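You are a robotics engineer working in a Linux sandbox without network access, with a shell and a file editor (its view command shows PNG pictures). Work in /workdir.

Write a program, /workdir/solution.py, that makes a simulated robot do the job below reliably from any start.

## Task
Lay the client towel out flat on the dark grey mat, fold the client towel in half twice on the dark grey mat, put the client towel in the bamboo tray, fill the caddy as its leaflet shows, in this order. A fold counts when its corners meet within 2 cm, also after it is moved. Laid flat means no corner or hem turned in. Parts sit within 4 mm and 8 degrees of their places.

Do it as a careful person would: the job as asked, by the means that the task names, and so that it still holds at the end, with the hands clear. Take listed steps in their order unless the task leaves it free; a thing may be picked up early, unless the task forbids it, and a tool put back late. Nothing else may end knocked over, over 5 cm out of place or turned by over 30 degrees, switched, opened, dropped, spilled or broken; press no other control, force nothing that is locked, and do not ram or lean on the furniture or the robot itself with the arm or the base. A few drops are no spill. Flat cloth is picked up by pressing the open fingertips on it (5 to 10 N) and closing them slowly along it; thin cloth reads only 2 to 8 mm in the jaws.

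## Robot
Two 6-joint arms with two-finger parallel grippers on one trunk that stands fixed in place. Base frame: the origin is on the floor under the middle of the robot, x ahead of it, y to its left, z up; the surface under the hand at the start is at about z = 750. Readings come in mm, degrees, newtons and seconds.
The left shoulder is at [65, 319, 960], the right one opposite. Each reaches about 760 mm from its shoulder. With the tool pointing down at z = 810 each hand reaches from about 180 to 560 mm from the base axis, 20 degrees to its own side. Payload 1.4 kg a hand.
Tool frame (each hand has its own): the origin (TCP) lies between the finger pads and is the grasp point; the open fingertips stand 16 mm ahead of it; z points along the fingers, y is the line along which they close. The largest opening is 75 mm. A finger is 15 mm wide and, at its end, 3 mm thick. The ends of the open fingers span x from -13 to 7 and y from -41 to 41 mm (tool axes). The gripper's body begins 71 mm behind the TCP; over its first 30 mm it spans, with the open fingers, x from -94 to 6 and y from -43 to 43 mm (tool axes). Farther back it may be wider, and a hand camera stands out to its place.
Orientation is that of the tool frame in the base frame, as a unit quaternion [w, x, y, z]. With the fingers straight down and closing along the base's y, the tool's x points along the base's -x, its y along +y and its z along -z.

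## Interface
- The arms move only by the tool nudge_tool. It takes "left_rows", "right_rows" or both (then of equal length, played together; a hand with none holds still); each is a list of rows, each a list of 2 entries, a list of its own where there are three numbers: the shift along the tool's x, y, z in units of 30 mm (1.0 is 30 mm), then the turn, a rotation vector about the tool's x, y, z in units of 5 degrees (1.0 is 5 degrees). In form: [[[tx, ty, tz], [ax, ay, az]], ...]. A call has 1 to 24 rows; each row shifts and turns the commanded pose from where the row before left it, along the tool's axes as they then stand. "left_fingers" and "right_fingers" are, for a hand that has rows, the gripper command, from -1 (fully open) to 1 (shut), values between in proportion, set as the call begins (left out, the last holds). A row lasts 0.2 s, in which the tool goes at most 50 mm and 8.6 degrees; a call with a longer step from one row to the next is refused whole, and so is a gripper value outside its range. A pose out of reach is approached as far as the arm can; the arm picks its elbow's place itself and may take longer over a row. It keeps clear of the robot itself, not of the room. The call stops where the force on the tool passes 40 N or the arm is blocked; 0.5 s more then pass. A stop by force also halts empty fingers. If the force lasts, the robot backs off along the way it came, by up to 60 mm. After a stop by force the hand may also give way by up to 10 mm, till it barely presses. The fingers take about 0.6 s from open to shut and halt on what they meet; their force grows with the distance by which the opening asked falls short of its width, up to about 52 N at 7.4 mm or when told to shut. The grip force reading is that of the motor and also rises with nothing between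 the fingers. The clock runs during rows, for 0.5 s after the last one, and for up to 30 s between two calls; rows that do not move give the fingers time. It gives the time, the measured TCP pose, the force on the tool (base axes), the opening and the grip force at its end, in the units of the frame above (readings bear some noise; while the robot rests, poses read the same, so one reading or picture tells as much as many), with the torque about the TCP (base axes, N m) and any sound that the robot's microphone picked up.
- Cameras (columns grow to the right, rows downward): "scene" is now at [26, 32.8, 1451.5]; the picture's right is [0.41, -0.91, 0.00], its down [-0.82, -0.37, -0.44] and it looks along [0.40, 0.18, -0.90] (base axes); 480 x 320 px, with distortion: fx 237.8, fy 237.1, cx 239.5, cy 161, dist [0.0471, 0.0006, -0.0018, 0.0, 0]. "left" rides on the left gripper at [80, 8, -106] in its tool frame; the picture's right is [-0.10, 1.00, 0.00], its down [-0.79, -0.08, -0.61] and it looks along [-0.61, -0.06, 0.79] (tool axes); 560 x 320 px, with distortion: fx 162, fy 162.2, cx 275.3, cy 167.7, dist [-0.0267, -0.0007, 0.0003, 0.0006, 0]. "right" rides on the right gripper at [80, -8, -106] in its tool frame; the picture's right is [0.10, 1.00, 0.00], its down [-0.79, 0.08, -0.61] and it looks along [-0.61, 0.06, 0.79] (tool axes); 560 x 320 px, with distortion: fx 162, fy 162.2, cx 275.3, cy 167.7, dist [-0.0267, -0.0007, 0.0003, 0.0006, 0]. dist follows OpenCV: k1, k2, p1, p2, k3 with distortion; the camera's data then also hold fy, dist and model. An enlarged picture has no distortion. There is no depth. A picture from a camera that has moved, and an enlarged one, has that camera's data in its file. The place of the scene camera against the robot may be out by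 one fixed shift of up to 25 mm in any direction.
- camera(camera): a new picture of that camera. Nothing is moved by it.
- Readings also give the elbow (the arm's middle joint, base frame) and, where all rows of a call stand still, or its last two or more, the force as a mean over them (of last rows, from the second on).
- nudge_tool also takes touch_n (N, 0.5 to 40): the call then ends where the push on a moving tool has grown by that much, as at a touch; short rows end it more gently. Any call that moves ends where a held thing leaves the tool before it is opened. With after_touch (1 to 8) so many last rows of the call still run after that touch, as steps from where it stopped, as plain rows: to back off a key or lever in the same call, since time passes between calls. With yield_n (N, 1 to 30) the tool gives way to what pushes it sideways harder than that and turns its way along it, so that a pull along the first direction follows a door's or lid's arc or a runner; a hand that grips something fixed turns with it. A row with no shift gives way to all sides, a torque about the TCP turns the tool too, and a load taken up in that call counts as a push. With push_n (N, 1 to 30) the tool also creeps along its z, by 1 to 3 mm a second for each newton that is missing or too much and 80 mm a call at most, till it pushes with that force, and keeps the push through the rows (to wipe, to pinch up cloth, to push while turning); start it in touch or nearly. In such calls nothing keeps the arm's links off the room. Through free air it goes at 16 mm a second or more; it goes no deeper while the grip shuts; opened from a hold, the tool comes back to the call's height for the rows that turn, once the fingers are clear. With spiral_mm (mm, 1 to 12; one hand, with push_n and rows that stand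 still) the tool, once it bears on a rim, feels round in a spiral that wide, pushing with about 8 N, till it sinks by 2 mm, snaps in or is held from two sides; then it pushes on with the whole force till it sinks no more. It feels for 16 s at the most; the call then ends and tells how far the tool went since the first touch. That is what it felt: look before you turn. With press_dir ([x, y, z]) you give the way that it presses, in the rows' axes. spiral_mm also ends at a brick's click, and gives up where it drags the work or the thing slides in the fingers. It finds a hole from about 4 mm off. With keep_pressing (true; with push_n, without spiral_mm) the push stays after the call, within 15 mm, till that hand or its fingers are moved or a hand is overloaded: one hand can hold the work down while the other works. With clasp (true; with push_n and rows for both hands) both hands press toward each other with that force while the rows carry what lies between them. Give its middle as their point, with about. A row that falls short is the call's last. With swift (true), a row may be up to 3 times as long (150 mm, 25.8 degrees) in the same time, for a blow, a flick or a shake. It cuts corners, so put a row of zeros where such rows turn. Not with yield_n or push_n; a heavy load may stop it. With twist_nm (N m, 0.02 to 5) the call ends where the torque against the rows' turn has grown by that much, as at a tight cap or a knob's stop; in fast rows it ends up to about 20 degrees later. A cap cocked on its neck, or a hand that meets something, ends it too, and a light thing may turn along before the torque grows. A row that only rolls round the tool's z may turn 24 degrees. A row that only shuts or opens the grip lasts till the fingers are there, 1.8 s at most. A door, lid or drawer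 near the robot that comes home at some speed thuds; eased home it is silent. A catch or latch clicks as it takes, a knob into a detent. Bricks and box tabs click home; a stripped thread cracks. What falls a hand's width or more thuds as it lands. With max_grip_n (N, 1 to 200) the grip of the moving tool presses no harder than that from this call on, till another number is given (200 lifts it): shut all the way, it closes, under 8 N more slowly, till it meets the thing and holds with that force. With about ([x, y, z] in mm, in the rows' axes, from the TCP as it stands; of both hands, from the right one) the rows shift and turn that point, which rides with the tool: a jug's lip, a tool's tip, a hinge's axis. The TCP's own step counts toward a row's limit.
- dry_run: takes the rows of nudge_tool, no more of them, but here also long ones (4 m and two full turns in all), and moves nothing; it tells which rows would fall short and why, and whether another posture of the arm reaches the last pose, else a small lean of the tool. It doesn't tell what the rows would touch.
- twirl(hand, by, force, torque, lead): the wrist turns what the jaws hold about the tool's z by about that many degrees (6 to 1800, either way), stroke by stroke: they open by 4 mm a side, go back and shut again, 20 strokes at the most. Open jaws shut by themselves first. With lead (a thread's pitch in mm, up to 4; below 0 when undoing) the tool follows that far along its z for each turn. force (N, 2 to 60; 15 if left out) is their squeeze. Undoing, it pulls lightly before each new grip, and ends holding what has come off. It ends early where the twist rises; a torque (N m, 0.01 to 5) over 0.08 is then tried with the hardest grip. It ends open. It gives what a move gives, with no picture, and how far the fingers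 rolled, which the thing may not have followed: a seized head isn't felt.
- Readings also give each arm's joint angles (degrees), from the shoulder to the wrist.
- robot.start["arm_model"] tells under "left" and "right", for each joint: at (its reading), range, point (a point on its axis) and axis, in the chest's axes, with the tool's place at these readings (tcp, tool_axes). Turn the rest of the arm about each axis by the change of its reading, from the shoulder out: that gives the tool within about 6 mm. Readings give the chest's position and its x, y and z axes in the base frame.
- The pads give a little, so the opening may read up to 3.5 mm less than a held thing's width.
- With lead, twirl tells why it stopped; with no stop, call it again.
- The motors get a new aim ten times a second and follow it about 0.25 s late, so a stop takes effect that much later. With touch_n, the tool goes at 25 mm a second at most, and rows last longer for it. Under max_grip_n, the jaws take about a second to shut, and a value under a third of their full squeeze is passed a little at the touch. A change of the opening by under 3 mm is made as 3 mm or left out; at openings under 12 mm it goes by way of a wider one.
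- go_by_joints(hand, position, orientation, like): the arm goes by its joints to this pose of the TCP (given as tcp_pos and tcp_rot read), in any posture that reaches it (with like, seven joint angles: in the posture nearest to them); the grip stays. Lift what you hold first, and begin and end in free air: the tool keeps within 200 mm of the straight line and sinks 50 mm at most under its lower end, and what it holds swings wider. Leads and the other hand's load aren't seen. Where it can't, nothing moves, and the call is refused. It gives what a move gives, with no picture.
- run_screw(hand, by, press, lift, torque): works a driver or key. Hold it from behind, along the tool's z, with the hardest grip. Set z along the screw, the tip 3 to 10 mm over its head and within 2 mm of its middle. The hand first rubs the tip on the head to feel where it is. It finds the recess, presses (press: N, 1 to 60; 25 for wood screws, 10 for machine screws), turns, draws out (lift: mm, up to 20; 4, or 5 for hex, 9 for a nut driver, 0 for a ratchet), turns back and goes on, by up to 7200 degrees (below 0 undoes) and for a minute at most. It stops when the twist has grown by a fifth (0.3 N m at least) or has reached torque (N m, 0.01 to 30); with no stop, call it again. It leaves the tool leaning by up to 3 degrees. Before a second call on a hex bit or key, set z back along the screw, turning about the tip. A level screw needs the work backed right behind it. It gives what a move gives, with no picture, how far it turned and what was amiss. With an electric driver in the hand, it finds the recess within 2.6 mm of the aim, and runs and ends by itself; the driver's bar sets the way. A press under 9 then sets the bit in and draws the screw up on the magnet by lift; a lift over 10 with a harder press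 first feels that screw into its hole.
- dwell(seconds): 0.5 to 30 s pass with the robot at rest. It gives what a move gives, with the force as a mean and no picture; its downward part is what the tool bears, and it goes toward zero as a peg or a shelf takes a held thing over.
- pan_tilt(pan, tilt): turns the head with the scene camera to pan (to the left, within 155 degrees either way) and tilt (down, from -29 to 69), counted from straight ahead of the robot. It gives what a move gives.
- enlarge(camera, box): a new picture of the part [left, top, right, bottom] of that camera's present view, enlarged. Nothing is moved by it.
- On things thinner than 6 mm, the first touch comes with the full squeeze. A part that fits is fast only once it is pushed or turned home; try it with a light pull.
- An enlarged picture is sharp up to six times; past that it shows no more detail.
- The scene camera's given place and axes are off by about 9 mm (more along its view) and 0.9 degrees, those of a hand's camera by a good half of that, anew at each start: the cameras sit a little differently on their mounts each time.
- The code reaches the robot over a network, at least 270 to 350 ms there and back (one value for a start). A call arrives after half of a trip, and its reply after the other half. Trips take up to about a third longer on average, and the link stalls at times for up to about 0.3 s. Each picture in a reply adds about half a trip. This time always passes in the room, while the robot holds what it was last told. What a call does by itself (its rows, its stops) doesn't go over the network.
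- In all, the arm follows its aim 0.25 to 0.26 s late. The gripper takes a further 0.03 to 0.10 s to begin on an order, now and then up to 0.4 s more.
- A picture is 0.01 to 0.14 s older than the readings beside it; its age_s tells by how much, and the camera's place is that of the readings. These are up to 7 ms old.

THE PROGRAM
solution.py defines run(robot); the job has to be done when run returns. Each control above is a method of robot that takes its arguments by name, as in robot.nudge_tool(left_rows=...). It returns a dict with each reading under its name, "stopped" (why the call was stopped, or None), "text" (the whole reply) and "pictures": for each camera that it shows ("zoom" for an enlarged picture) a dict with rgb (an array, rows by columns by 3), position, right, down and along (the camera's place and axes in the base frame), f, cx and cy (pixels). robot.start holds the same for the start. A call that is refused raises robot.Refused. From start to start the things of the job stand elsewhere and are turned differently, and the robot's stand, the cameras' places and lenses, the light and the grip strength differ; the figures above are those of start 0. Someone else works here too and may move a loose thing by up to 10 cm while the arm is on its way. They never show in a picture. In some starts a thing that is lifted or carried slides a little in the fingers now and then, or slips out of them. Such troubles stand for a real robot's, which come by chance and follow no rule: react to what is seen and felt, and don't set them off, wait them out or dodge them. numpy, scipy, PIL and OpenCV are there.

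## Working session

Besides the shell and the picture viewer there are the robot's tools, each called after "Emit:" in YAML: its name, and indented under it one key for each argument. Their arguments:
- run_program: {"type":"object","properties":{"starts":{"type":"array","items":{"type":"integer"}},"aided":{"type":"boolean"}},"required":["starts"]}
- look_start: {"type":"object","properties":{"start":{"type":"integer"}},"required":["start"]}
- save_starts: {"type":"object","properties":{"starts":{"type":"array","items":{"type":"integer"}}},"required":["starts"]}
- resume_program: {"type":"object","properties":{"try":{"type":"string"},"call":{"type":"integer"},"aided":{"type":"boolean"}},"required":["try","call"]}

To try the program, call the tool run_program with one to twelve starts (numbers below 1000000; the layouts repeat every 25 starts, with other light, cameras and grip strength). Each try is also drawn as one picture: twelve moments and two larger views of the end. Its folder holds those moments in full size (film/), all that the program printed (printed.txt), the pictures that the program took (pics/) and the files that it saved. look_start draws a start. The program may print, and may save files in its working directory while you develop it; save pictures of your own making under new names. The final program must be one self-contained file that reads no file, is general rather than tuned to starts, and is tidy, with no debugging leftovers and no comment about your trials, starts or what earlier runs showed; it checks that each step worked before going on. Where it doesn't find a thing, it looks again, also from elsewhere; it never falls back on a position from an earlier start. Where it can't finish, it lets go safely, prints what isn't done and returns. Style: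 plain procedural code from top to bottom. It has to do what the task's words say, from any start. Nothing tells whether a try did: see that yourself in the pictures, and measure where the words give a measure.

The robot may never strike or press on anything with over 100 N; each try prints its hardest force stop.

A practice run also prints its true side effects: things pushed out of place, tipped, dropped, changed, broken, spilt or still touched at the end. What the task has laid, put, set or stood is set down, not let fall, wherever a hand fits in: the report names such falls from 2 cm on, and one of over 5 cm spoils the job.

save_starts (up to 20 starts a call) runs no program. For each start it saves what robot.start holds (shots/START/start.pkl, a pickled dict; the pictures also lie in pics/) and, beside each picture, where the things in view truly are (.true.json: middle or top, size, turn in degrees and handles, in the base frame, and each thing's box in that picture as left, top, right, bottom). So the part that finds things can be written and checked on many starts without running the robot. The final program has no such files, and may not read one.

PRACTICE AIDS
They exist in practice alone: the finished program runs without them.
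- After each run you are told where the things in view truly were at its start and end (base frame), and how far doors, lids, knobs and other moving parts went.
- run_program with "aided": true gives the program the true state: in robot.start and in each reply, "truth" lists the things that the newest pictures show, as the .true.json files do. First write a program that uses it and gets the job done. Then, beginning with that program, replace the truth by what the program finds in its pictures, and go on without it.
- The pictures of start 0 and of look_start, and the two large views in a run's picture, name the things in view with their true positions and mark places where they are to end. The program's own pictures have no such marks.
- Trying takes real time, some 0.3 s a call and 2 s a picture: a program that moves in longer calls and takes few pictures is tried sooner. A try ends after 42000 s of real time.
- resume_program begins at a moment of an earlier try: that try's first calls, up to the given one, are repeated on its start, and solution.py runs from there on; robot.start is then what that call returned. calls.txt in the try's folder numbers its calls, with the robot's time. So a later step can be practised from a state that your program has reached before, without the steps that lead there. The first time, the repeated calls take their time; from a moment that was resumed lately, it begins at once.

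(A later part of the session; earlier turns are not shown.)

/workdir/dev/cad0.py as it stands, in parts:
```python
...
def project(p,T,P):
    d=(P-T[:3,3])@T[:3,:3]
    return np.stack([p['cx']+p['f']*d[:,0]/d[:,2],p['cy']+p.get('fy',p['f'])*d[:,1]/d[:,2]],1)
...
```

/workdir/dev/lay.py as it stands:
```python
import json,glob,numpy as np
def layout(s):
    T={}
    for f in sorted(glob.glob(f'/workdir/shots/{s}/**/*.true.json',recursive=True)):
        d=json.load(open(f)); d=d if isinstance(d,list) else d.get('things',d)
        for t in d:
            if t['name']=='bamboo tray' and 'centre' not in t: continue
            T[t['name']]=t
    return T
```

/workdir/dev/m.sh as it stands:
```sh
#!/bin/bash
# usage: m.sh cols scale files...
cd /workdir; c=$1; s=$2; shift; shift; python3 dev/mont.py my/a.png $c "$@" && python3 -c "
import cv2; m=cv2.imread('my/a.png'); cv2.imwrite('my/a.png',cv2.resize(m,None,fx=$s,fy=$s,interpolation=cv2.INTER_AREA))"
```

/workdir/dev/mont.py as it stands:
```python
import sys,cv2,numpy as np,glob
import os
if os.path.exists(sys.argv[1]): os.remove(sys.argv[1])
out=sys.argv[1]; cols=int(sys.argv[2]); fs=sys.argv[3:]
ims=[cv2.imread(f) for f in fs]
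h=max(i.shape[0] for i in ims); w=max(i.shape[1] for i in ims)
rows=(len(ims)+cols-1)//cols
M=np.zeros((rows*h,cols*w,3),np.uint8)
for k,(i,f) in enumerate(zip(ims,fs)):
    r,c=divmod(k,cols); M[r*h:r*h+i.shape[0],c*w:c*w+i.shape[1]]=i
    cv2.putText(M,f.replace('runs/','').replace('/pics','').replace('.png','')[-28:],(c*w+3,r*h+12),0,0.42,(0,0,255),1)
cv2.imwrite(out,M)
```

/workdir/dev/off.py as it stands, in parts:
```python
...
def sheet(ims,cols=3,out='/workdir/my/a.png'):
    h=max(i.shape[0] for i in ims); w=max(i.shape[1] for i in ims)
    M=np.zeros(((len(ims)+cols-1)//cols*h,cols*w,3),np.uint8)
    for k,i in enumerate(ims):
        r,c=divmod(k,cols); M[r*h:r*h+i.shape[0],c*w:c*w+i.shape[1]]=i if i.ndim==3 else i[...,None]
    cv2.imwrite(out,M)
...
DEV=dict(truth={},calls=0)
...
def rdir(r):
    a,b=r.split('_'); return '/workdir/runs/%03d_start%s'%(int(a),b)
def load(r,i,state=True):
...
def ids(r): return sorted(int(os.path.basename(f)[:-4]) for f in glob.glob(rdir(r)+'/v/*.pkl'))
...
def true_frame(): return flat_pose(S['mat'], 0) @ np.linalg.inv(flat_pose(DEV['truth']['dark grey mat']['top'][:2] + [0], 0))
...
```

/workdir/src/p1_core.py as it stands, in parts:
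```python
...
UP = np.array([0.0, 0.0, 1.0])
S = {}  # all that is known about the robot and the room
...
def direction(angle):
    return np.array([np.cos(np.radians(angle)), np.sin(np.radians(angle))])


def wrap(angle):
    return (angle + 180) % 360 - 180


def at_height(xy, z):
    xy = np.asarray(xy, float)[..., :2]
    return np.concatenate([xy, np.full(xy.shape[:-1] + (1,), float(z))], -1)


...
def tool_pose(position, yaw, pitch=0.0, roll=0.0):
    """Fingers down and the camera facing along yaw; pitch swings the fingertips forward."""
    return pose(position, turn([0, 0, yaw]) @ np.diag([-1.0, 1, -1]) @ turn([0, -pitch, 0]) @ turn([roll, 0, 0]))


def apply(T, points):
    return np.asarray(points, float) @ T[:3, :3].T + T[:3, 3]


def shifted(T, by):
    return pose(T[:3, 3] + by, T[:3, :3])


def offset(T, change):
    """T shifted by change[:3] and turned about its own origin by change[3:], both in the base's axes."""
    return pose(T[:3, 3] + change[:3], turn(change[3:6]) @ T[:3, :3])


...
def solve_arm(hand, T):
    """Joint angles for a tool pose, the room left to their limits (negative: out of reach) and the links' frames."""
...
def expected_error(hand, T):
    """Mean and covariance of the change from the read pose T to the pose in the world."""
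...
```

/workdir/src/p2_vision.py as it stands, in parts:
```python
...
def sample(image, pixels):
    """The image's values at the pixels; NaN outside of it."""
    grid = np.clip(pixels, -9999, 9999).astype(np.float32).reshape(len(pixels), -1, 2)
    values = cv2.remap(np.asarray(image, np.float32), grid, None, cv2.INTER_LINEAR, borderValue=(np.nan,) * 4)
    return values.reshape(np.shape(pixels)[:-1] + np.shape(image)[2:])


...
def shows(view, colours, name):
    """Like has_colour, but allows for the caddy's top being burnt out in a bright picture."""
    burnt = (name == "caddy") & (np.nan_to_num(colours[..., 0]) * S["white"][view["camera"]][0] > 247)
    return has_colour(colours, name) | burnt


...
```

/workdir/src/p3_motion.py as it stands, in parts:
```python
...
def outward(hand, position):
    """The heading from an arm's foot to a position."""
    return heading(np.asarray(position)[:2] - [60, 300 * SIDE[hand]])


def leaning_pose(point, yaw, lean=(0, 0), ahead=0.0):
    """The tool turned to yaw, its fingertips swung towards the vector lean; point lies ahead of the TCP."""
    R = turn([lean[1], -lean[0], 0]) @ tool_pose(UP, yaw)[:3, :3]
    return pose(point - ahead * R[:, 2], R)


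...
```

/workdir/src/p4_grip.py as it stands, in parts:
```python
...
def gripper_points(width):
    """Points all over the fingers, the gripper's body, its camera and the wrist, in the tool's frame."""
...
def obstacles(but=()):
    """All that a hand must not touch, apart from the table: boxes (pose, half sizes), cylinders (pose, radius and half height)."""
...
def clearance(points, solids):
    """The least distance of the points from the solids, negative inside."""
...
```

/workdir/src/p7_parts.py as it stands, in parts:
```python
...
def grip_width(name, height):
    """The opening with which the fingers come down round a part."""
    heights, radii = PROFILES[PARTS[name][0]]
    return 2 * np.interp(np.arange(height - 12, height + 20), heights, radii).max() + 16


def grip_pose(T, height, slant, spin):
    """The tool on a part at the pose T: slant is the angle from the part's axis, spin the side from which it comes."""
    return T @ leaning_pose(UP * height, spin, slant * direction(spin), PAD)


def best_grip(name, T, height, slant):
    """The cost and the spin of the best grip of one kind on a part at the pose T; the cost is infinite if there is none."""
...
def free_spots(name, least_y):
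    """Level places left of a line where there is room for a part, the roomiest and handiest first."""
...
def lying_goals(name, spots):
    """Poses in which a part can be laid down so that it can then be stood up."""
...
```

```bash
cd /workdir && cat dev/plan_all.py; cat > /tmp/a.py <<'E'
exec(open('/workdir/dev/off.py').read())
i=[k for k in ids('80_119') if k>900][0]
for k in ids('80_119'):
    if k>950:
        v=load('80_119',k)
        if v['camera']=='left' and 'top coat' in S['parts']: break
n='top coat'; T=S['parts'][n]; print(k,T[:3,3],S['stand'],S['board'],S['caddy'],expected_error('left',tool_pose([460,740,800],50,30))[0])
for h in (29,20,14):
    print(h,[(s,round(c,1),sp) for s in list(range(-160,161,10)) for c,sp in [best_grip(n,T,h,s)] if c<np.inf])
sp=free_spots(n,S['mat'][1]-100); G=list(lying_goals(n,sp)); print(len(G))
for s in (120,130,140,150,-120,-130,-140): print(s,[round(best_grip(n,g,29,s)[0],1) for g in G[:14]])
E
python3 /tmp/a.py
```

```text
import sys; sys.path.insert(0,'dev')
from lay import *
import cv2
COL={'base coat bottle':(255,255,255),'cherry polish bottle':(0,0,255),'top coat bottle':(0,0,0),'nail prep bottle':(255,80,0),'small oil bottle':(0,160,255),'hand cream tube':(160,200,0),'nail dusting brush':(200,0,160)}
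IM=[]
sc=0.42
def P(p): return (int((880-p[1])*sc),int((760-p[0])*sc))
for s in range(25):
    T=layout(s); m=np.full((int(640*sc),int(900*sc),3),190,np.uint8)
    for n,c in (('dark grey mat',(110,110,110)),('caddy board',(150,190,210)),('manicure caddy',(200,170,240)),('bamboo tray',(60,140,200))):
        if n not in T: continue
        t=T[n]; ctr=np.array(t.get('centre',t.get('top'))[:2]); a=np.radians(t['yaw']); u=np.array([np.cos(a),np.sin(a)]); v=np.array([-u[1],u[0]])
        cv2.fillPoly(m,[np.array([P(ctr+i*u*t['size'][0]/2+j*v*t['size'][1]/2) for i,j in((1,1),(1,-1),(-1,-1),(-1,1))])],c)
    for n,t in T.items():
        if n in COL:
            ctr=np.array(t['centre'][:2]); cv2.circle(m,P(ctr),int(15*sc),COL[n],-1)
            if t['tilt']>10: cv2.circle(m,P(ctr),int(40*sc),COL[n],1)
        elif 'leaf' in n: cv2.circle(m,P(t.get('centre',t.get('top'))),5,(0,255,0),-1)
    cv2.circle(m,P((60,300)),int(490*sc),(0,100,0)); cv2.rectangle(m,P((168,420)),P((0,-420)),(50,50,50),-1)
    cv2.putText(m,'%d n=%d'%(s,sum(n in T for n in COL)),(3,14),0,.5,(0,0,255)); IM.append(m)
cv2.imwrite('my/a.png',np.vstack([np.hstack(IM[i:i+5]) for i in range(0,25,5)]))
951 [462.6 706.5 764.5] -9.426539564432982 [252. 580.   0.] [459.2 548.2 -92.7] [ -3.5 -15.2   0.3  -1.   -2.3  -1.8]
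29 []
20 []
14 []
53
120 [inf, inf, 10.1, 10.2, inf, inf, inf, 7.0, 7.0, inf, inf, 10.1, 10.1, inf]
130 [inf, inf, 14.6, 13.5, inf, inf, inf, 7.0, 7.0, inf, inf, 13.0, 13.2, inf]
140 [inf, inf, inf, inf, inf, inf, inf, 7.0, 7.1, inf, inf, inf, inf, inf]
150 [inf, inf, inf, inf, inf, inf, inf, inf, inf, inf, inf, inf, inf, inf]
-120 [23.3, 8.6, 15.2, 7.7, inf, inf, inf, 10.2, 10.4, 8.7, 8.7, 7.7, 7.7, inf]
-130 [inf, inf, inf, inf, inf, inf, inf, inf, inf, inf, inf, inf, inf, inf]
-140 [inf, inf, inf, inf, inf, inf, inf, inf, inf, inf, inf, inf, inf, inf]
```

```bash
cd /workdir && cat > /tmp/a.py <<'E'
exec(open('/workdir/dev/off.py').read())
for s in (107,112,113,114,115,117,118,119,120,121,122,123):
    r='80_%d'%s; B=[]
    for k in ids(r)[::3]:
        d=pickle.load(open(rdir(r)+'/v/%d.pkl'%k,'rb'))
        if 'board' in d['S']:
            S.clear(); S.update(d['S']); DEV['truth']=d['truth']; t=d['truth']['caddy board']; e=tuple(np.r_[S['board'][:2]-apply(true_frame(),t['centre'])[:2],wrap(S['board'][2]-t['yaw']-90)].round().astype(int).tolist())
            if e not in B: B.append(e)
    print(s,B)
for k in ids('80_119'):
    if k>512:
        v=load('80_119',k)
        if v['camera']=='left' and 'top coat' in S['parts']: break
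n='top coat'; T=S['parts'][n]; print(k,S['placed'])
for height in (29,16):
  points, solids = gripper_points(grip_width(n, height)), obstacles([n]); middle = apply(T, UP * height)
  error = expected_error("left", leaning_pose(middle, outward("left", middle), 30 * direction(outward("left", middle))))[0]
  for slant in (120,130,140,150,160,-120,-130,-140):
    o=[]
    for spin in range(0,360,5):
        G=grip_pose(T,height,slant,spin); hand=apply(G,points)
        if hand[:,2].min()>747: o.append((spin,int(hand[:,2].min()-750),int(min(solve_arm("left", offset(shifted(G, lift * UP), -error))[1] for lift in (-5, 45))),int(clearance(hand,solids))))
    print(height,slant,sorted(o,key=lambda x:-x[2])[:4])
E
python3 /tmp/a.py; sed -n '/^def search_flat/,/^def frame_of/p' src/p2_vision.py
```

```text
107 [(-6, 0, 0)]
112 [(-2, 1, -1), (-2, 1, 1)]
113 [(-2, 1, 0)]
114 [(-2, -5, 0), (-3, -3, 0), (0, -6, 0), (-3, -6, 0), (0, -7, 0)]
115 [(-3, -1, 0)]
117 [(1, 1, 0)]
118 [(-2, -2, -2)]
119 [(-7, -5, 0), (-112, -8, -2), (-112, -5, -2), (-112, -5, -4), (-112, -2, -4)]
120 [(-3, -4, -2)]
121 [(-56, 1, -2)]
122 [(-2, -2, 0), (-2, -2, 2)]
123 [(-3, -4, 1), (-3, -4, -1)]
520 set()
29 120 [(350, -1, 10, 27), (355, 0, -4, 29), (0, 3, -19, 31), (5, 0, -35, 29)]
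29 130 [(350, -1, 39, 3), (355, 0, 25, 5), (0, 3, 10, 7), (5, 0, -4, 5)]
29 140 [(345, -2, 58, -15), (350, 0, 55, -15), (355, 1, 52, -15), (0, 3, 39, -15)]
29 150 []
29 160 []
29 -120 [(170, -1, -12, -1), (175, 0, -13, 0), (180, 2, -13, 1), (185, 0, -13, 0)]
29 -130 [(170, -1, -13, -15), (175, 0, -14, -15), (180, 2, -15, -15), (185, 0, -15, -15)]
29 -140 []
16 120 [(350, -1, 19, 27), (355, 0, 4, 29), (0, 3, -11, 28), (5, 0, -26, 27)]
16 130 [(350, -1, 48, 3), (355, 0, 33, 5), (0, 3, 18, 7), (5, 0, 3, 5)]
16 140 [(345, -2, 57, -15), (350, 0, 54, -15), (355, 1, 51, -15), (0, 3, 47, -15)]
16 150 []
16 160 []
16 -120 [(170, -1, -11, -3), (175, 0, -11, 0), (190, -1, -11, -3), (180, 2, -12, 0)]
16 -130 [(170, -1, -12, -15), (175, 0, -13, -15), (180, 2, -13, -15), (185, 0, -14, -15)]
16 -140 []
def search_flat(view, name, yaws, cell, band):
    """Search the table for a flat thing by its outline. Gives (x, y, yaw) and the share of the outline that fits."""
    points, normals, z = RIMS[name]
    xs, ys = np.arange(150, 680, cell), np.arange(-560, 900, cell)
    ground = at_height(np.stack(np.meshgrid(xs, ys, indexing="ij"), -1), z)
    mask = shows(view, sample(view["image"], project(view, ground)), name).astype(np.float32)
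    mask = cv2.GaussianBlur(mask, (0, 0), 0.5 * band / cell)
    half = int((length(points).max() + band) / cell) + 2
    best = (None, -1.0)
    for yaw in yaws:
        kernel = np.zeros((2 * half + 1, 2 * half + 1), np.float32)
        for sign in (1, -1):
            cells = np.round((points - sign * band * normals) @ turn([0, 0, yaw]).T / cell).astype(int) + half
            np.add.at(kernel, (cells[:, 0], cells[:, 1]), sign / len(points))
        score = cv2.filter2D(mask, -1, kernel, borderType=cv2.BORDER_REPLICATE)
        i, j = np.unravel_index(np.argmax(score), score.shape)
        if score[i, j] > best[1]:
            best = np.array([xs[i], ys[j], yaw], float), score[i, j]
    return best


def frame_of(name, place):
```

```bash
cd /workdir && cat > /tmp/a.py <<'E'
exec(open('/workdir/dev/off.py').read())
ims=[]
for r,lo in (('80_119',490),('80_121',40),('80_112',40),('80_117',1030)):
    for k in ids(r):
        if k>lo:
            v=load(r,k)
            if v['camera']=='scene' and v.get('dist') is not None: break
    xs, ys = np.arange(150, 680, 1.5), np.arange(350, 900, 1.5)
    g=at_height(np.stack(np.meshgrid(xs,ys,indexing='ij'),-1),758); c=sample(v['image'],project(v,g))
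    ims+=[np.clip(np.nan_to_num(c)[::-1,::-1,::-1]*200,0,255).astype(np.uint8),(shows(v,c,'board')[::-1,::-1]*255).astype(np.uint8)]
sheet(ims,4)
E
python3 /tmp/a.py; grep "base coat\|close \|TROUBLE" runs/080_start112/log.txt | grep -v "in hole" | sed 's/array//g; s/  */ /g' | cut -c1-190 | head -24;  grep "top coat" runs/080_start117/log.txt | grep -v "in hole" | sed 's/array//g; s/  */ /g' | cut -c1-190
```

```text
58|74s close [0.58, 0.59, 0.64, 0.63, 0.65]
60|74s close [0.66, 0.64]
60|74s rough base coat [(0.45, ([552., 659.])), (0.45, ([574., 528.])), (0.44, ([229., 680.])), (0.43, ([599., 837.])), (0.43, ([552., 665.])), (0.39, ([587., 238.]))]
66|74s close [0.43, 0.44, 0.27, 0.41, 0.41, 0.24]
66|74s found base coat 0.44 [572. 488.2 764.3] tilt 90.3 yaw -93 | err [ 332. -153.8 -32.7] 0
71|140s sighted base coat 0.44 [572.8 474. 764.6] tilt 89.8 yaw 89 | err [ 332.8 -168. -32.4] 0
71|140s TROUBLE the base coat is not where it was
88|148s close [0.57, 0.57, 0.65, 0.64, 0.64]
90|148s close [0.66, 0.63]
90|148s rough base coat [(0.46, ([229., 679.])), (0.46, ([574., 528.])), (0.45, ([599., 836.])), (0.43, ([552., 660.])), (0.41, ([548., 577.])), (0.41, ([588., 238.]))]
96|148s close [0.26, 0.44, 0.42, 0.39, 0.4, 0.24]
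96|148s found base coat 0.44 [571.9 488.3 764.3] tilt 90.3 yaw -93 | err [ 331.9 -153.7 -32.7] 0
101|206s sighted base coat 0.46 [573. 488.6 764.2] tilt 90.5 yaw -95 | err [ 333. -153.4 -32.8] 0
101|206s TROUBLE the base coat is not where it was
118|216s close [0.57, 0.64, 0.56, 0.65, 0.65]
120|216s close [0.65, 0.63]
120|216s rough base coat [(0.46, ([574., 528.])), (0.46, ([599., 837.])), (0.43, ([230., 680.])), (0.41, ([549., 585.])), (0.4, ([588., 238.])), (0.39, ([577., 571.]))]
126|216s close [0.46, 0.39, 0.3, 0.33, 0.25, 0.45]
126|216s found base coat 0.46 [571.9 488.1 764.3] tilt 90.3 yaw -93 | err [ 331.9 -153.9 -32.7] 0
131|273s sighted base coat 0.44 [572.8 489.1 764.3] tilt 90.3 yaw -95 | err [ 332.8 -152.9 -32.7] 0
131|273s TROUBLE the base coat is not where it was
148|282s close [0.58, 0.66, 0.57, 0.62, 0.66]
151|282s close [0.66, 0.62, 0.62]
151|282s rough base coat [(0.46, ([574., 528.])), (0.45, ([599., 835.])), (0.43, ([230., 680.])), (0.42, ([552., 660.])), (0.42, ([552., 659.])), (0.41, ([588., 238.]))]
54|77s rough top coat [(0.53, ([546., 629.]))]
54|77s found top coat 0.53 [584.6 626.8 764.4] tilt 90.1 yaw -3 | err [-1.1 0.3 0.4] 90
1053|2319s rough top coat [(0.53, ([546., 629.]))]
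1053|2319s found top coat 0.53 [584.6 626.8 764.4] tilt 90.2 yaw -3 | err [-1.1 0.3 0.4] 90
1176|2560s sighted top coat 0.28 [585.9 629.6 764.1] tilt 90.6 yaw -3 | err [0.2 3.1 0.1] 90
1176|2560s TROUBLE the top coat is not where it was
1188|2570s rough top coat [(0.53, ([546., 629.]))]
1188|2570s found top coat 0.53 [584.6 626.8 764.4] tilt 90.1 yaw -3 | err [-1.1 0.3 0.4] 90
1193|2591s sighted top coat 0.28 [590.1 623.8 764.5] tilt 90.1 yaw 174 | err [ 4.4 -2.6 0.5] 90
1193|2591s TROUBLE the top coat is not where it was
1205|2600s rough top coat [(0.53, ([546., 629.]))]
1205|2600s found top coat 0.53 [584.6 626.8 764.4] tilt 90.1 yaw -3 | err [-1.1 0.3 0.4] 90
```

View /workdir/my/a.png

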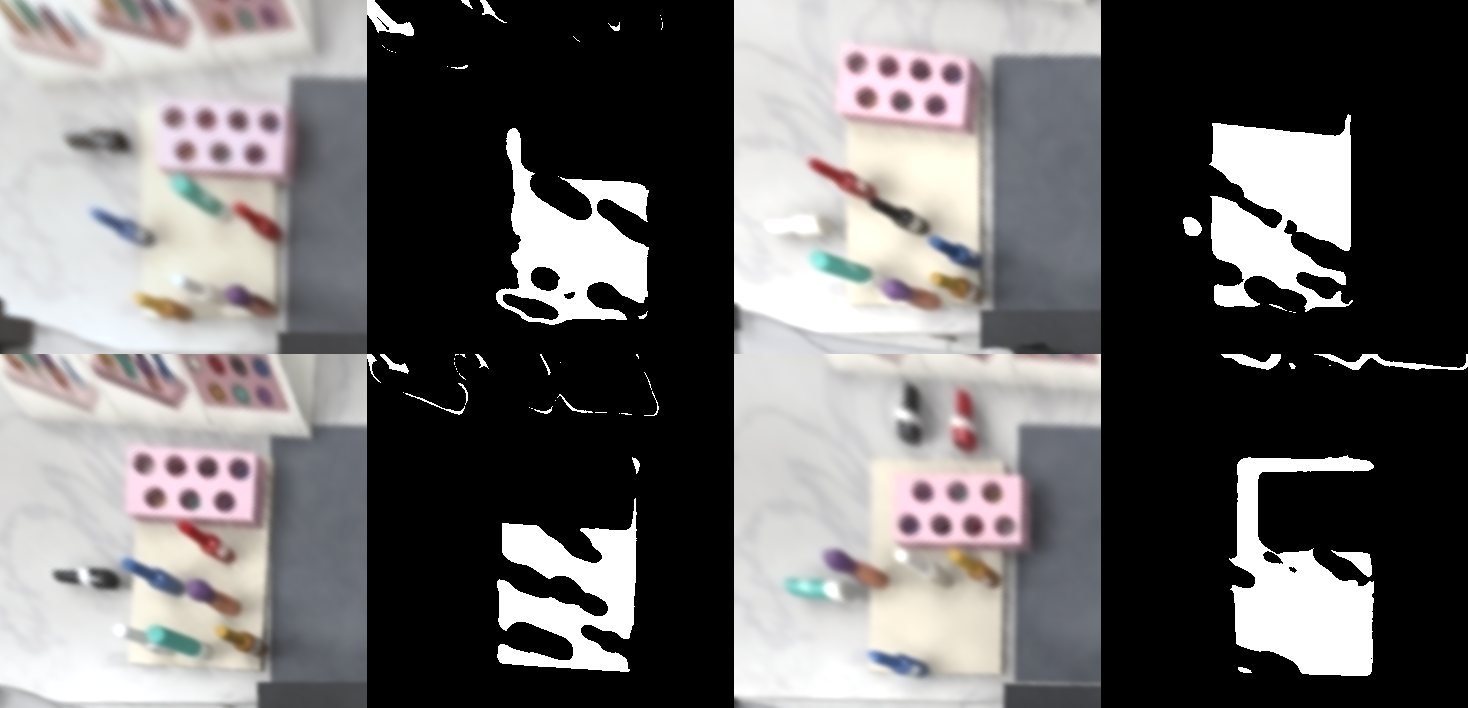

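```bash
cd /workdir && grep -h "sighted" runs/080_*/log.txt runs/076_*/log.txt | sed 's/.*sighted //; s/\[.*tilt/ /; s/yaw.*err//; s/[][]/ /g' | awk '{n=($1=="brush"||$1=="oil")?1:2; e=sqrt($(n+3)^2+$(n+4)^2); k=$1 ($(n+2)<10?" up":" low") (e>6?" WRONG":""); a[k]=a[k] " " int($(n+1)*100)} END{for(k in a) print k, a[k]}' | sort;  grep -h "found base" runs/080_*/log.txt runs/076_*/log.txt | sed 's/.*found //; s/\[.*tilt/ /; s/yaw.*err//; s/[][]/ /g' | awk '{e=sqrt($5^2+$6^2); k=$1 ($4<10?" up":" low") (e>8?" WRONG":""); a[k]=a[k] " " int($3*100)} END{for(k in a) print "scene", k, a[k]}'; grep -B7 "fingers met" runs/080_start112/log.txt | cut -c1-170; grep -B6 "did not get hold" runs/080_start113/log.txt | cut -c1-170; dev/m.sh 3 0.8 runs/080_start117/s_1176_sight.png runs/080_start117/s_1193_sight.png $(ls runs/080_start112/s_*_sight.png | sed -n '1p;6p;7p;8p')
```

```text
base low  76 67 71 78
base low WRONG  44 46 44 44 43 50 41 44
base up  78 70 83 82 87 94 87 85 90 82 56
brush low  72 68 61 72 73 64 72 69
brush up  83 85 80 85 78 84 79 84 84 82
cherry low  78 65 71
cherry low WRONG  66
cherry up  82 82 79 75 78 89 87 78 87 63 81 81
hand low  68 65
hand up  76 55 84 90 85 87 88 89 91 81
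nail low  64 63 68
nail low WRONG  43
nail up  70 79 78 82 84 81 91 82 75 85 82
nail up WRONG  61
oil low  79 61 63 75 66 70 67 70 62
oil up  83 75 81 73 81 84 76 86 80 82
top low  57 61 76 73 28 28 80 79 81 77 80 50 79 79 78 73 79 79 77 78 70
top up  64 78 82 39 78 73 67 72 70 65
scene base low  66 63 69 55 56
scene base up  47 47 64 56 59 56 57 52 63 63 54 52 70 70 67 68 65 63 64 61 59 60 62 64 57 60 70 72 61 59 61 69 49 65 69
scene base up WRONG  54 54
scene base low WRONG  44 44 46 46 44 48 38 48 63 63 44 45 51
575|1155s found base coat 0.48 [571.9 488.2 764.3] tilt 90.3 yaw -93 | err [ 331.9 -153.8  -32.7] 0
578|1209s locate left [-0.6  6.4  0.1  0.5  3.3 -1.2] [ 0.5 -0.7  0.4 -0.   0.1 -0. ] [185] 0
579|1209s sighted base coat 0.5 [572.6 476.1 764.6] tilt 89.9 yaw 89 | err [ 332.6 -165.9  -32.4] 0
579|1209s plan base coat 29 -110 [-90.9   0.3  20.1] [417.2 365.3 764.5] [-0.2 -1.   0. ] [ 79.4  -3.7 -19.7]
584|1224s locate left [ 5.8  9.1  2.6 -0.5  2.3 -1.9] [-0.3 -2.4 -0.4  0.   0.3 -0. ] [225] 1
587|1229s    come [-6.3  1.1  4.1] 
590|1234s    come [-0.4 -1.4 -0.9] 
591|1236s TROUBLE the fingers met something on their way to the base coat
648|1342s sighted nail prep 0.61 [533.1 640.4 789. ] tilt 0.0 yaw -180 | err [-18.3   0.6   9. ] 62
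648|1342s plan nail prep 58 35 [50.  22.5 26.8] [503.4 566.4 764. ] [0. 0. 1.] [ 0. 35.  0.]
651|1350s locate left [-9.2 29.5  9.3  1.9 -4.3 -0.6] [-0.8 -0.6 -0.8 -0.   0.  -0.1] [55] 1
654|1355s    come [-4.1 -3.   1.2] 
657|1360s    come [-0.2 -0.7 -0.2] 
659|1366s grip nail prep [50.  22.5 26.8] [-0.3 -0.6 -3.7 -0.2  0.1  0. ] w 0.0
659|1366s TROUBLE the fingers did not get hold of the nail prep
```

View /workdir/my/a.png

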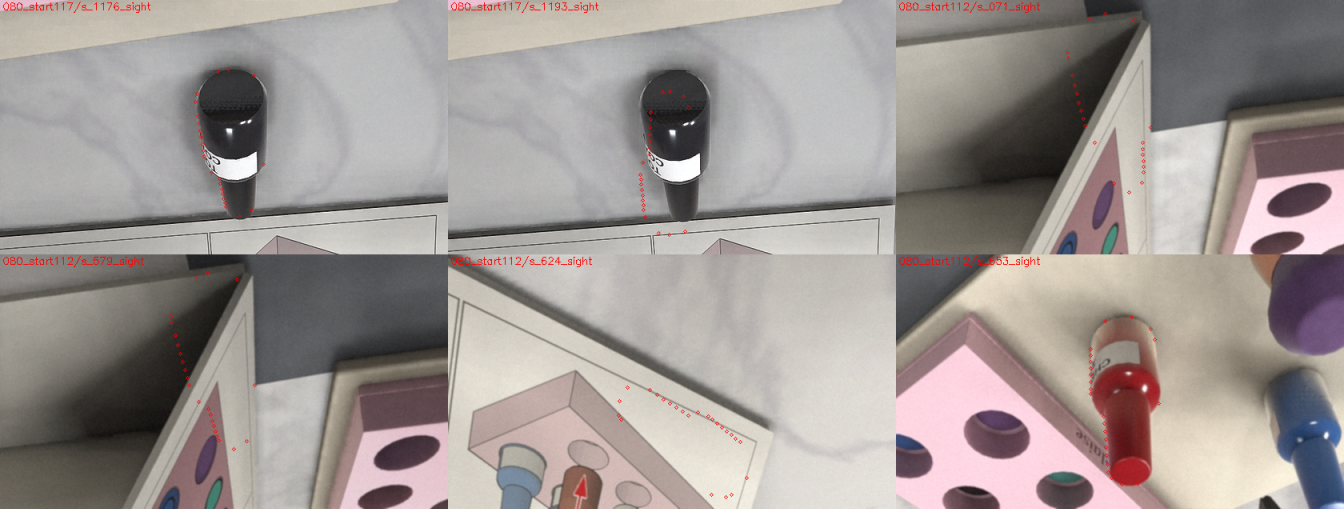

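```bash
cd /workdir && wc -l src/*.py && cat src/p6_sight.py
```

```text
   201 src/p1_core.py
   346 src/p2_vision.py
   288 src/p3_motion.py
    39 src/p4_grip.py
   577 src/p5_towel.py
   222 src/p6_sight.py
   306 src/p7_parts.py
    48 src/p9_main.py
  2027 total

# ---------------------------------------------------------------- finding the caddy's parts

PARTS = {  # in the leaflet's order: shape, colour of the lower and of the upper piece, hole
    "base coat": ("bottle", "white", "white", 0),
    "cherry polish": ("bottle", "red", "red", 1),
    "top coat": ("bottle", "black", "black", 2),
    "nail prep": ("bottle", "blue", "blue", 3),
    "brush": ("brush", "copper", "purple", 6),
    "hand cream": ("tube", "white", "towel", 5),
    "oil": ("bottle", "amber", "amber", 4),
}
PROFILES = {  # heights and radii; the upper piece begins at the fifth
    "bottle": np.array([[0, 0, 2, 36, 42, 43, 77.5, 78, 78], [0, 12.8, 14.5, 14.5, 9, 9.5, 7.9, 7.4, 0]]),
    "tube": np.array([[0, 0, 1.5, 21, 22, 24, 83, 85, 85], [0, 13.2, 14.5, 14.5, 14, 14, 12.6, 11, 0]]),
    "brush": np.array([[0, 0, 2, 25, 46, 63, 67, 76, 76], [0, 12.8, 14.4, 14.5, 10.7, 15.2, 15.2, 9, 0]]),
}


def surface_of(shape):
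    """A fine mesh of a part's surface and its normals. A part's origin is the middle of its foot, z is its axis."""
    way = np.r_[0, np.cumsum(length(np.diff(PROFILES[shape]).T))]
    h, r = (np.interp(np.arange(0, way[-1], 1.1), way, values)[:, None, None] for values in PROFILES[shape])
    ring = at_height(direction(np.arange(0, 360, 6)).T, 0)
    return r * ring + h * UP, unit(np.gradient(h, axis=0) * ring - np.gradient(r, axis=0) * UP)


SURFACES = {shape: surface_of(shape) for shape in PROFILES}


def height_of(name):
    return PROFILES[PARTS[name][0]][0, -1]


def middle_of(name):
    return apply(S["parts"][name], UP * height_of(name) / 2)


def beyond_edge(name, size, xy):
    """How far places lie outside of a flat thing, negative inside."""
    return (abs(apply(np.linalg.inv(flat_pose(S[name], 0)), at_height(xy, 0))[..., :2]) - np.divide(size, 2)).max(-1)


def ground_under(xy):
    if beyond_edge("caddy", CADDY_SIZE, xy) < 0:
        return CADDY_Z
    return BOARD_Z if beyond_edge("board", BOARD_SIZE, xy) < 7 else TABLE_Z


def resting_pose(name, xy, tilt=0.0, yaw=0.0, ground=None):
    """A part with its middle over xy and its foot on the ground, tilted towards the heading yaw."""
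    R = turn([0, 0, yaw]) @ turn([0, tilt, 0])
    z = (ground_under(xy) if ground is None else ground) + 14.5 * np.sin(np.radians(tilt))
    return pose(at_height(xy[:2] - R[:2, 2] * height_of(name) / 2, z), R)


def silhouette(name, eye):
    """Points round a part's outline as seen from an eye, and their normals, all in the part's frame."""
    shape = PARTS[name][0]
    points, normals = SURFACES[shape]
    sight = unit(points - eye)
    facing = np.sum(normals * sight, -1)
    found = np.zeros(facing.shape, bool)
    for axis, step in ((0, 1), (0, -1), (1, 1), (1, -1)):
        beside = np.roll(facing, step, axis)
        found |= (facing * beside < 0) & (abs(facing) < abs(beside))
    found[[0, -1]] = False
    points, normals, sight = points[found], unit(normals - facing[..., None] * sight)[found], sight[found]
    ray = points[:, None] + np.arange(-40, 41, 4)[:, None] * sight[:, None]
    depth = np.interp(ray[..., 2], *PROFILES[shape][:, 1:-1], left=0, right=0) - length(ray[..., :2])
    free = (np.minimum(depth, np.minimum(ray[..., 2], height_of(name) - ray[..., 2])) < 0.4).all(1)
    return points[free], normals[free]


def part_cues(view, name, slack, shaded=False):
    """Maps of a picture: where the part's two colours show, and where edges run near by, for eight directions."""
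    shade = np.log(cv2.GaussianBlur(view["bare"], (0, 0), 0.9) + 0.1)
    dx, dy = (cv2.Sobel(shade, -1, *order) / 8 for order in ((1, 0), (0, 1)))
    xx, xy, yy = ((a * b).sum(-1) for a, b in ((dx, dx), (dx, dy), (dy, dy)))
    kernel = cv2.getStructuringElement(cv2.MORPH_ELLIPSE, (2 * max(1, round(slack)) + 1,) * 2)
    edges = []
    for c, s in direction(np.arange(8) * 22.5).T:
        across = c * c * xx + 2 * c * s * xy + s * s * yy
        beside = np.minimum(*(np.roll(across, (round(k * s), round(k * c)), (0, 1)) for k in (4, -4)))
        higher = np.maximum(*(np.roll(across, (round(k * s), round(k * c)), (0, 1)) for k in (2, -2))) > across
        edges.append(cv2.dilate((~higher * across / (xx + yy + beside + 0.005 ** 2)).astype(np.float32) ** 3, kernel))
    colours = ["grey" if shaded and colour == "white" else colour for colour in PARTS[name][1:3]]
    return [has_colour(view["image"], colour).astype(np.float32) for colour in colours], np.array(edges)


def pixels_per_mm(view, point):
    return view["f"] / max(20, (point - view["pose"][:3, 3]) @ view["pose"][:3, 2])


def match_part(view, cues, name, T, shifts, above=-1):
    """How well a part above some height, at the pose T moved by each of the shifts, explains a picture (0 to 1)."""
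    def pick(image, points, *layer):
        pixels = (project(view, apply(T, points)) + 0.5 + moves).astype(int)
        inside = np.clip(pixels, 0, np.array(image.shape[:-3:-1]) - 1)
        return image[(*layer, inside[..., 1], inside[..., 0])] * (inside == pixels).all(-1)

    colours, edges = cues
    middle = apply(T, UP * height_of(name) / 2)
    moves = (project(view, middle + shifts) - project(view, middle))[:, None]
    points, normals = silhouette(name, apply(np.linalg.inv(T), view["pose"][:3, 3]))
    points, normals = points[points[:, 2] > above][::3], normals[points[:, 2] > above][::3]
    if len(points) < 10:
        return np.zeros(len(shifts))
    angles = heading((project(view, apply(T, points + normals)) - project(view, apply(T, points))).T)
    outline = pick(edges, points, np.round(angles / 22.5).astype(int) % 8).mean(1)
    high = points[:, 2] > PROFILES[PARTS[name][0]][0, 4]
    lower, upper = (pick(colour, (points - 4 * normals)[piece]).sum(1) / max(piece.sum(), 1)
                    for colour, piece in zip(colours, (~high, high)))
    outside = pick(colours[1], points + 5 * normals).mean(1) * (name != "base coat")
    sideways = length(np.cross(T[:3, 2], unit(middle - view["pose"][:3, 3]))) if S["held"] is None else 1
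    return outline * np.minimum(upper + 0.2, 1) * np.minimum(lower + 0.6, 1) * (1 - 0.6 * outside) * min(sideways + 0.45, 1)


def fit_part(view, name, T):
    """Refine the pose of a part that rests on the ground. Gives the score and the pose."""
    middle = apply(T, UP * height_of(name) / 2)
    tilt, yaw, scale = np.degrees(np.arccos(min(1, T[2, 2]))), heading(T[:3, 2]), pixels_per_mm(view, middle)
    sight = middle - view["pose"][:3, 3]
    for ground in (CADDY_Z, BOARD_Z, TABLE_Z)[int(tilt < 85):]:
        place = middle + sight / sight[2] * (resting_pose(name, middle, tilt, yaw, ground)[2, 3] - T[2, 3])
        if ground_under(place) == ground:
            break
    middle = place

    def setting(change):
        return view["pose"], {name: resting_pose(name, middle[:2] + change[:2], tilt + change[2], yaw + change[3], ground)}

    doubts = [5, 5, 1e-3, 1e-3] if tilt < 10 else [5, 5, 1 if tilt > 85 else 12, 8]
    change = fit_edges([view], setting, np.diag(doubts) ** 2, [max(3, round(mm * scale)) for mm in (3.5, 2.5, 1.5, 1)])[0]
    T = setting(change)[1][name]
    return match_part(view, part_cues(view, name, 0.6 * scale), name, T, np.zeros((1, 3)))[0] * likelihood(tilt), T


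def likelihood(tilt):
    return 1.0 if tilt < 10 else 0.88 if tilt > 85 else 0.78


def search_part(view, name, places):
    """Try a part standing, leaning and lying at each of the places, which are 3 mm apart. Gives scores and poses."""
    scale = pixels_per_mm(view, at_height(places.mean(0), 775))
    cues = part_cues(view, name, 1.8 * scale)
    near = sample(cv2.GaussianBlur(cues[0][1], (0, 0), 14 * scale), project(view, at_height(places, 780)))
    places, found = places[near > 0.03], [(0.0, None)]
    blocks = places // (0.08 * view["f"] / scale + 10)
    for block in np.unique(blocks, axis=0):
        group = places[np.all(blocks == block, 1)]
        shifts = at_height(group - group.mean(0), 0)
        for tilt, yaws in ((0, [0]), (55, range(0, 360, 15)), (90, range(0, 360, 10))):
            tries = []
            for yaw in yaws:
                T = resting_pose(name, group.mean(0), tilt, yaw, TABLE_Z + 4)
                scores = match_part(view, cues, name, T, shifts) * likelihood(tilt)
                tries.append((scores.max(), shifted(T, shifts[np.argmax(scores)])))
            found.append(best_of(tries))
    found.sort(key=lambda match: -match[0])
    return [fit_part(view, name, T) for score, T in found[:5] if score > max(0.2, 0.75 * found[0][0])]


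def grid(low, high, spacing):
    return np.stack(np.meshgrid(*(np.arange(a, b, spacing, float) for a, b in zip(low, high))), -1).reshape(-1, 2)


def part_points(name, T, margin=0.0):
    points, normals = (values[::6, ::5].reshape(-1, 3) for values in SURFACES[PARTS[name][0]])
    return apply(T, points + margin * normals)


def hole_pose(name):
    return pose(apply(flat_pose(S["caddy"], HOLE_Z), at_height(HOLES[PARTS[name][3]], 0)))


def sits_in_hole(view, name):
    """Whether a part's top shows over its hole."""
    T = hole_pose(name)
    cues = part_cues(view, name, 0.8 * pixels_per_mm(view, T[:3, 3]), shaded=view["camera"] != "scene")
    score = match_part(view, cues, name, T, at_height(grid((-7, -7), (8, 8), 1), 0), above=height_of(name) - 28).max()
    note("   in hole", view["camera"], name, score)  # dev
    return score > 0.3


def find_parts():
    """Find the caddy and all its parts with the scene camera; doubtful matches get a closer look."""
    park()
    view, y = look("scene"), S["mat"][1]
    find_again(view, "caddy")
    S["board"] = search_flat(view, "board", range(-60, 61, 2), 3, 6)[0]
    close = zoom(view, [box_around("caddy", 10) + z * UP for z in (0, 70)])
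    S["parts"] = {name: hole_pose(name) for name in PARTS if sits_in_hole(close, name)}
    S["placed"] = set(S["parts"])
    if len(S["placed"]) == len(PARTS):
        return
    areas = [grid((x, y + left), (x + 225, y + left + 250), 3) for x in (170, 385) for left in (-130, 110, 350)]
    tiles = [zoom(view, [at_height(places, z) for z in (TABLE_Z - 30, TABLE_Z + 110)]) for places in areas]
    for name in [name for name in reversed(PARTS) if name not in S["placed"]]:
        matches = [(score, T) for tile, places in zip(tiles, areas) for score, T in search_part(tile, name, places)
                   if clearance(part_points(name, T), obstacles(["towel", "board"])) > -5]
        matches.sort(key=lambda match: -match[0])
        matches = [match for match in matches[:6] if match[0] > (0.7 if name == "base coat" else 0.85) * matches[0][0]]
        note("   rough", name, [(round(s, 2), T[:2, 3].round()) for s, T in matches])  # dev
        if any(length(T[:3, 3] - matches[0][1][:3, 3]) > 5 for _, T in matches):
            matches = [fit_part(zoom(view, part_points(name, T)), name, T) for _, T in matches]
            note("   close", [round(s, 2) for s, T in matches])  # dev
        score, T = best_of(matches)
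        if score > 0.33:
            S["parts"][name] = T
            tp("found", name, T, score)  # dev


def sight_part(name, T):
    """Look for a part near the pose T with the left hand's camera."""
    view = look("left")
    locate_hand(view)
    view = zoom(view, part_points(name, T, 22))
    middle = apply(T, UP * height_of(name) / 2)[:2]
    score, T = best_of([fit_part(view, name, T)] + search_part(view, name, grid(middle - 24, middle + 25, 3)))
    tp("sighted", name, T, score); save_part("sight", view, name, T)  # dev
    return T if score > (0.48 if name == "base coat" else 0.36) else None
```

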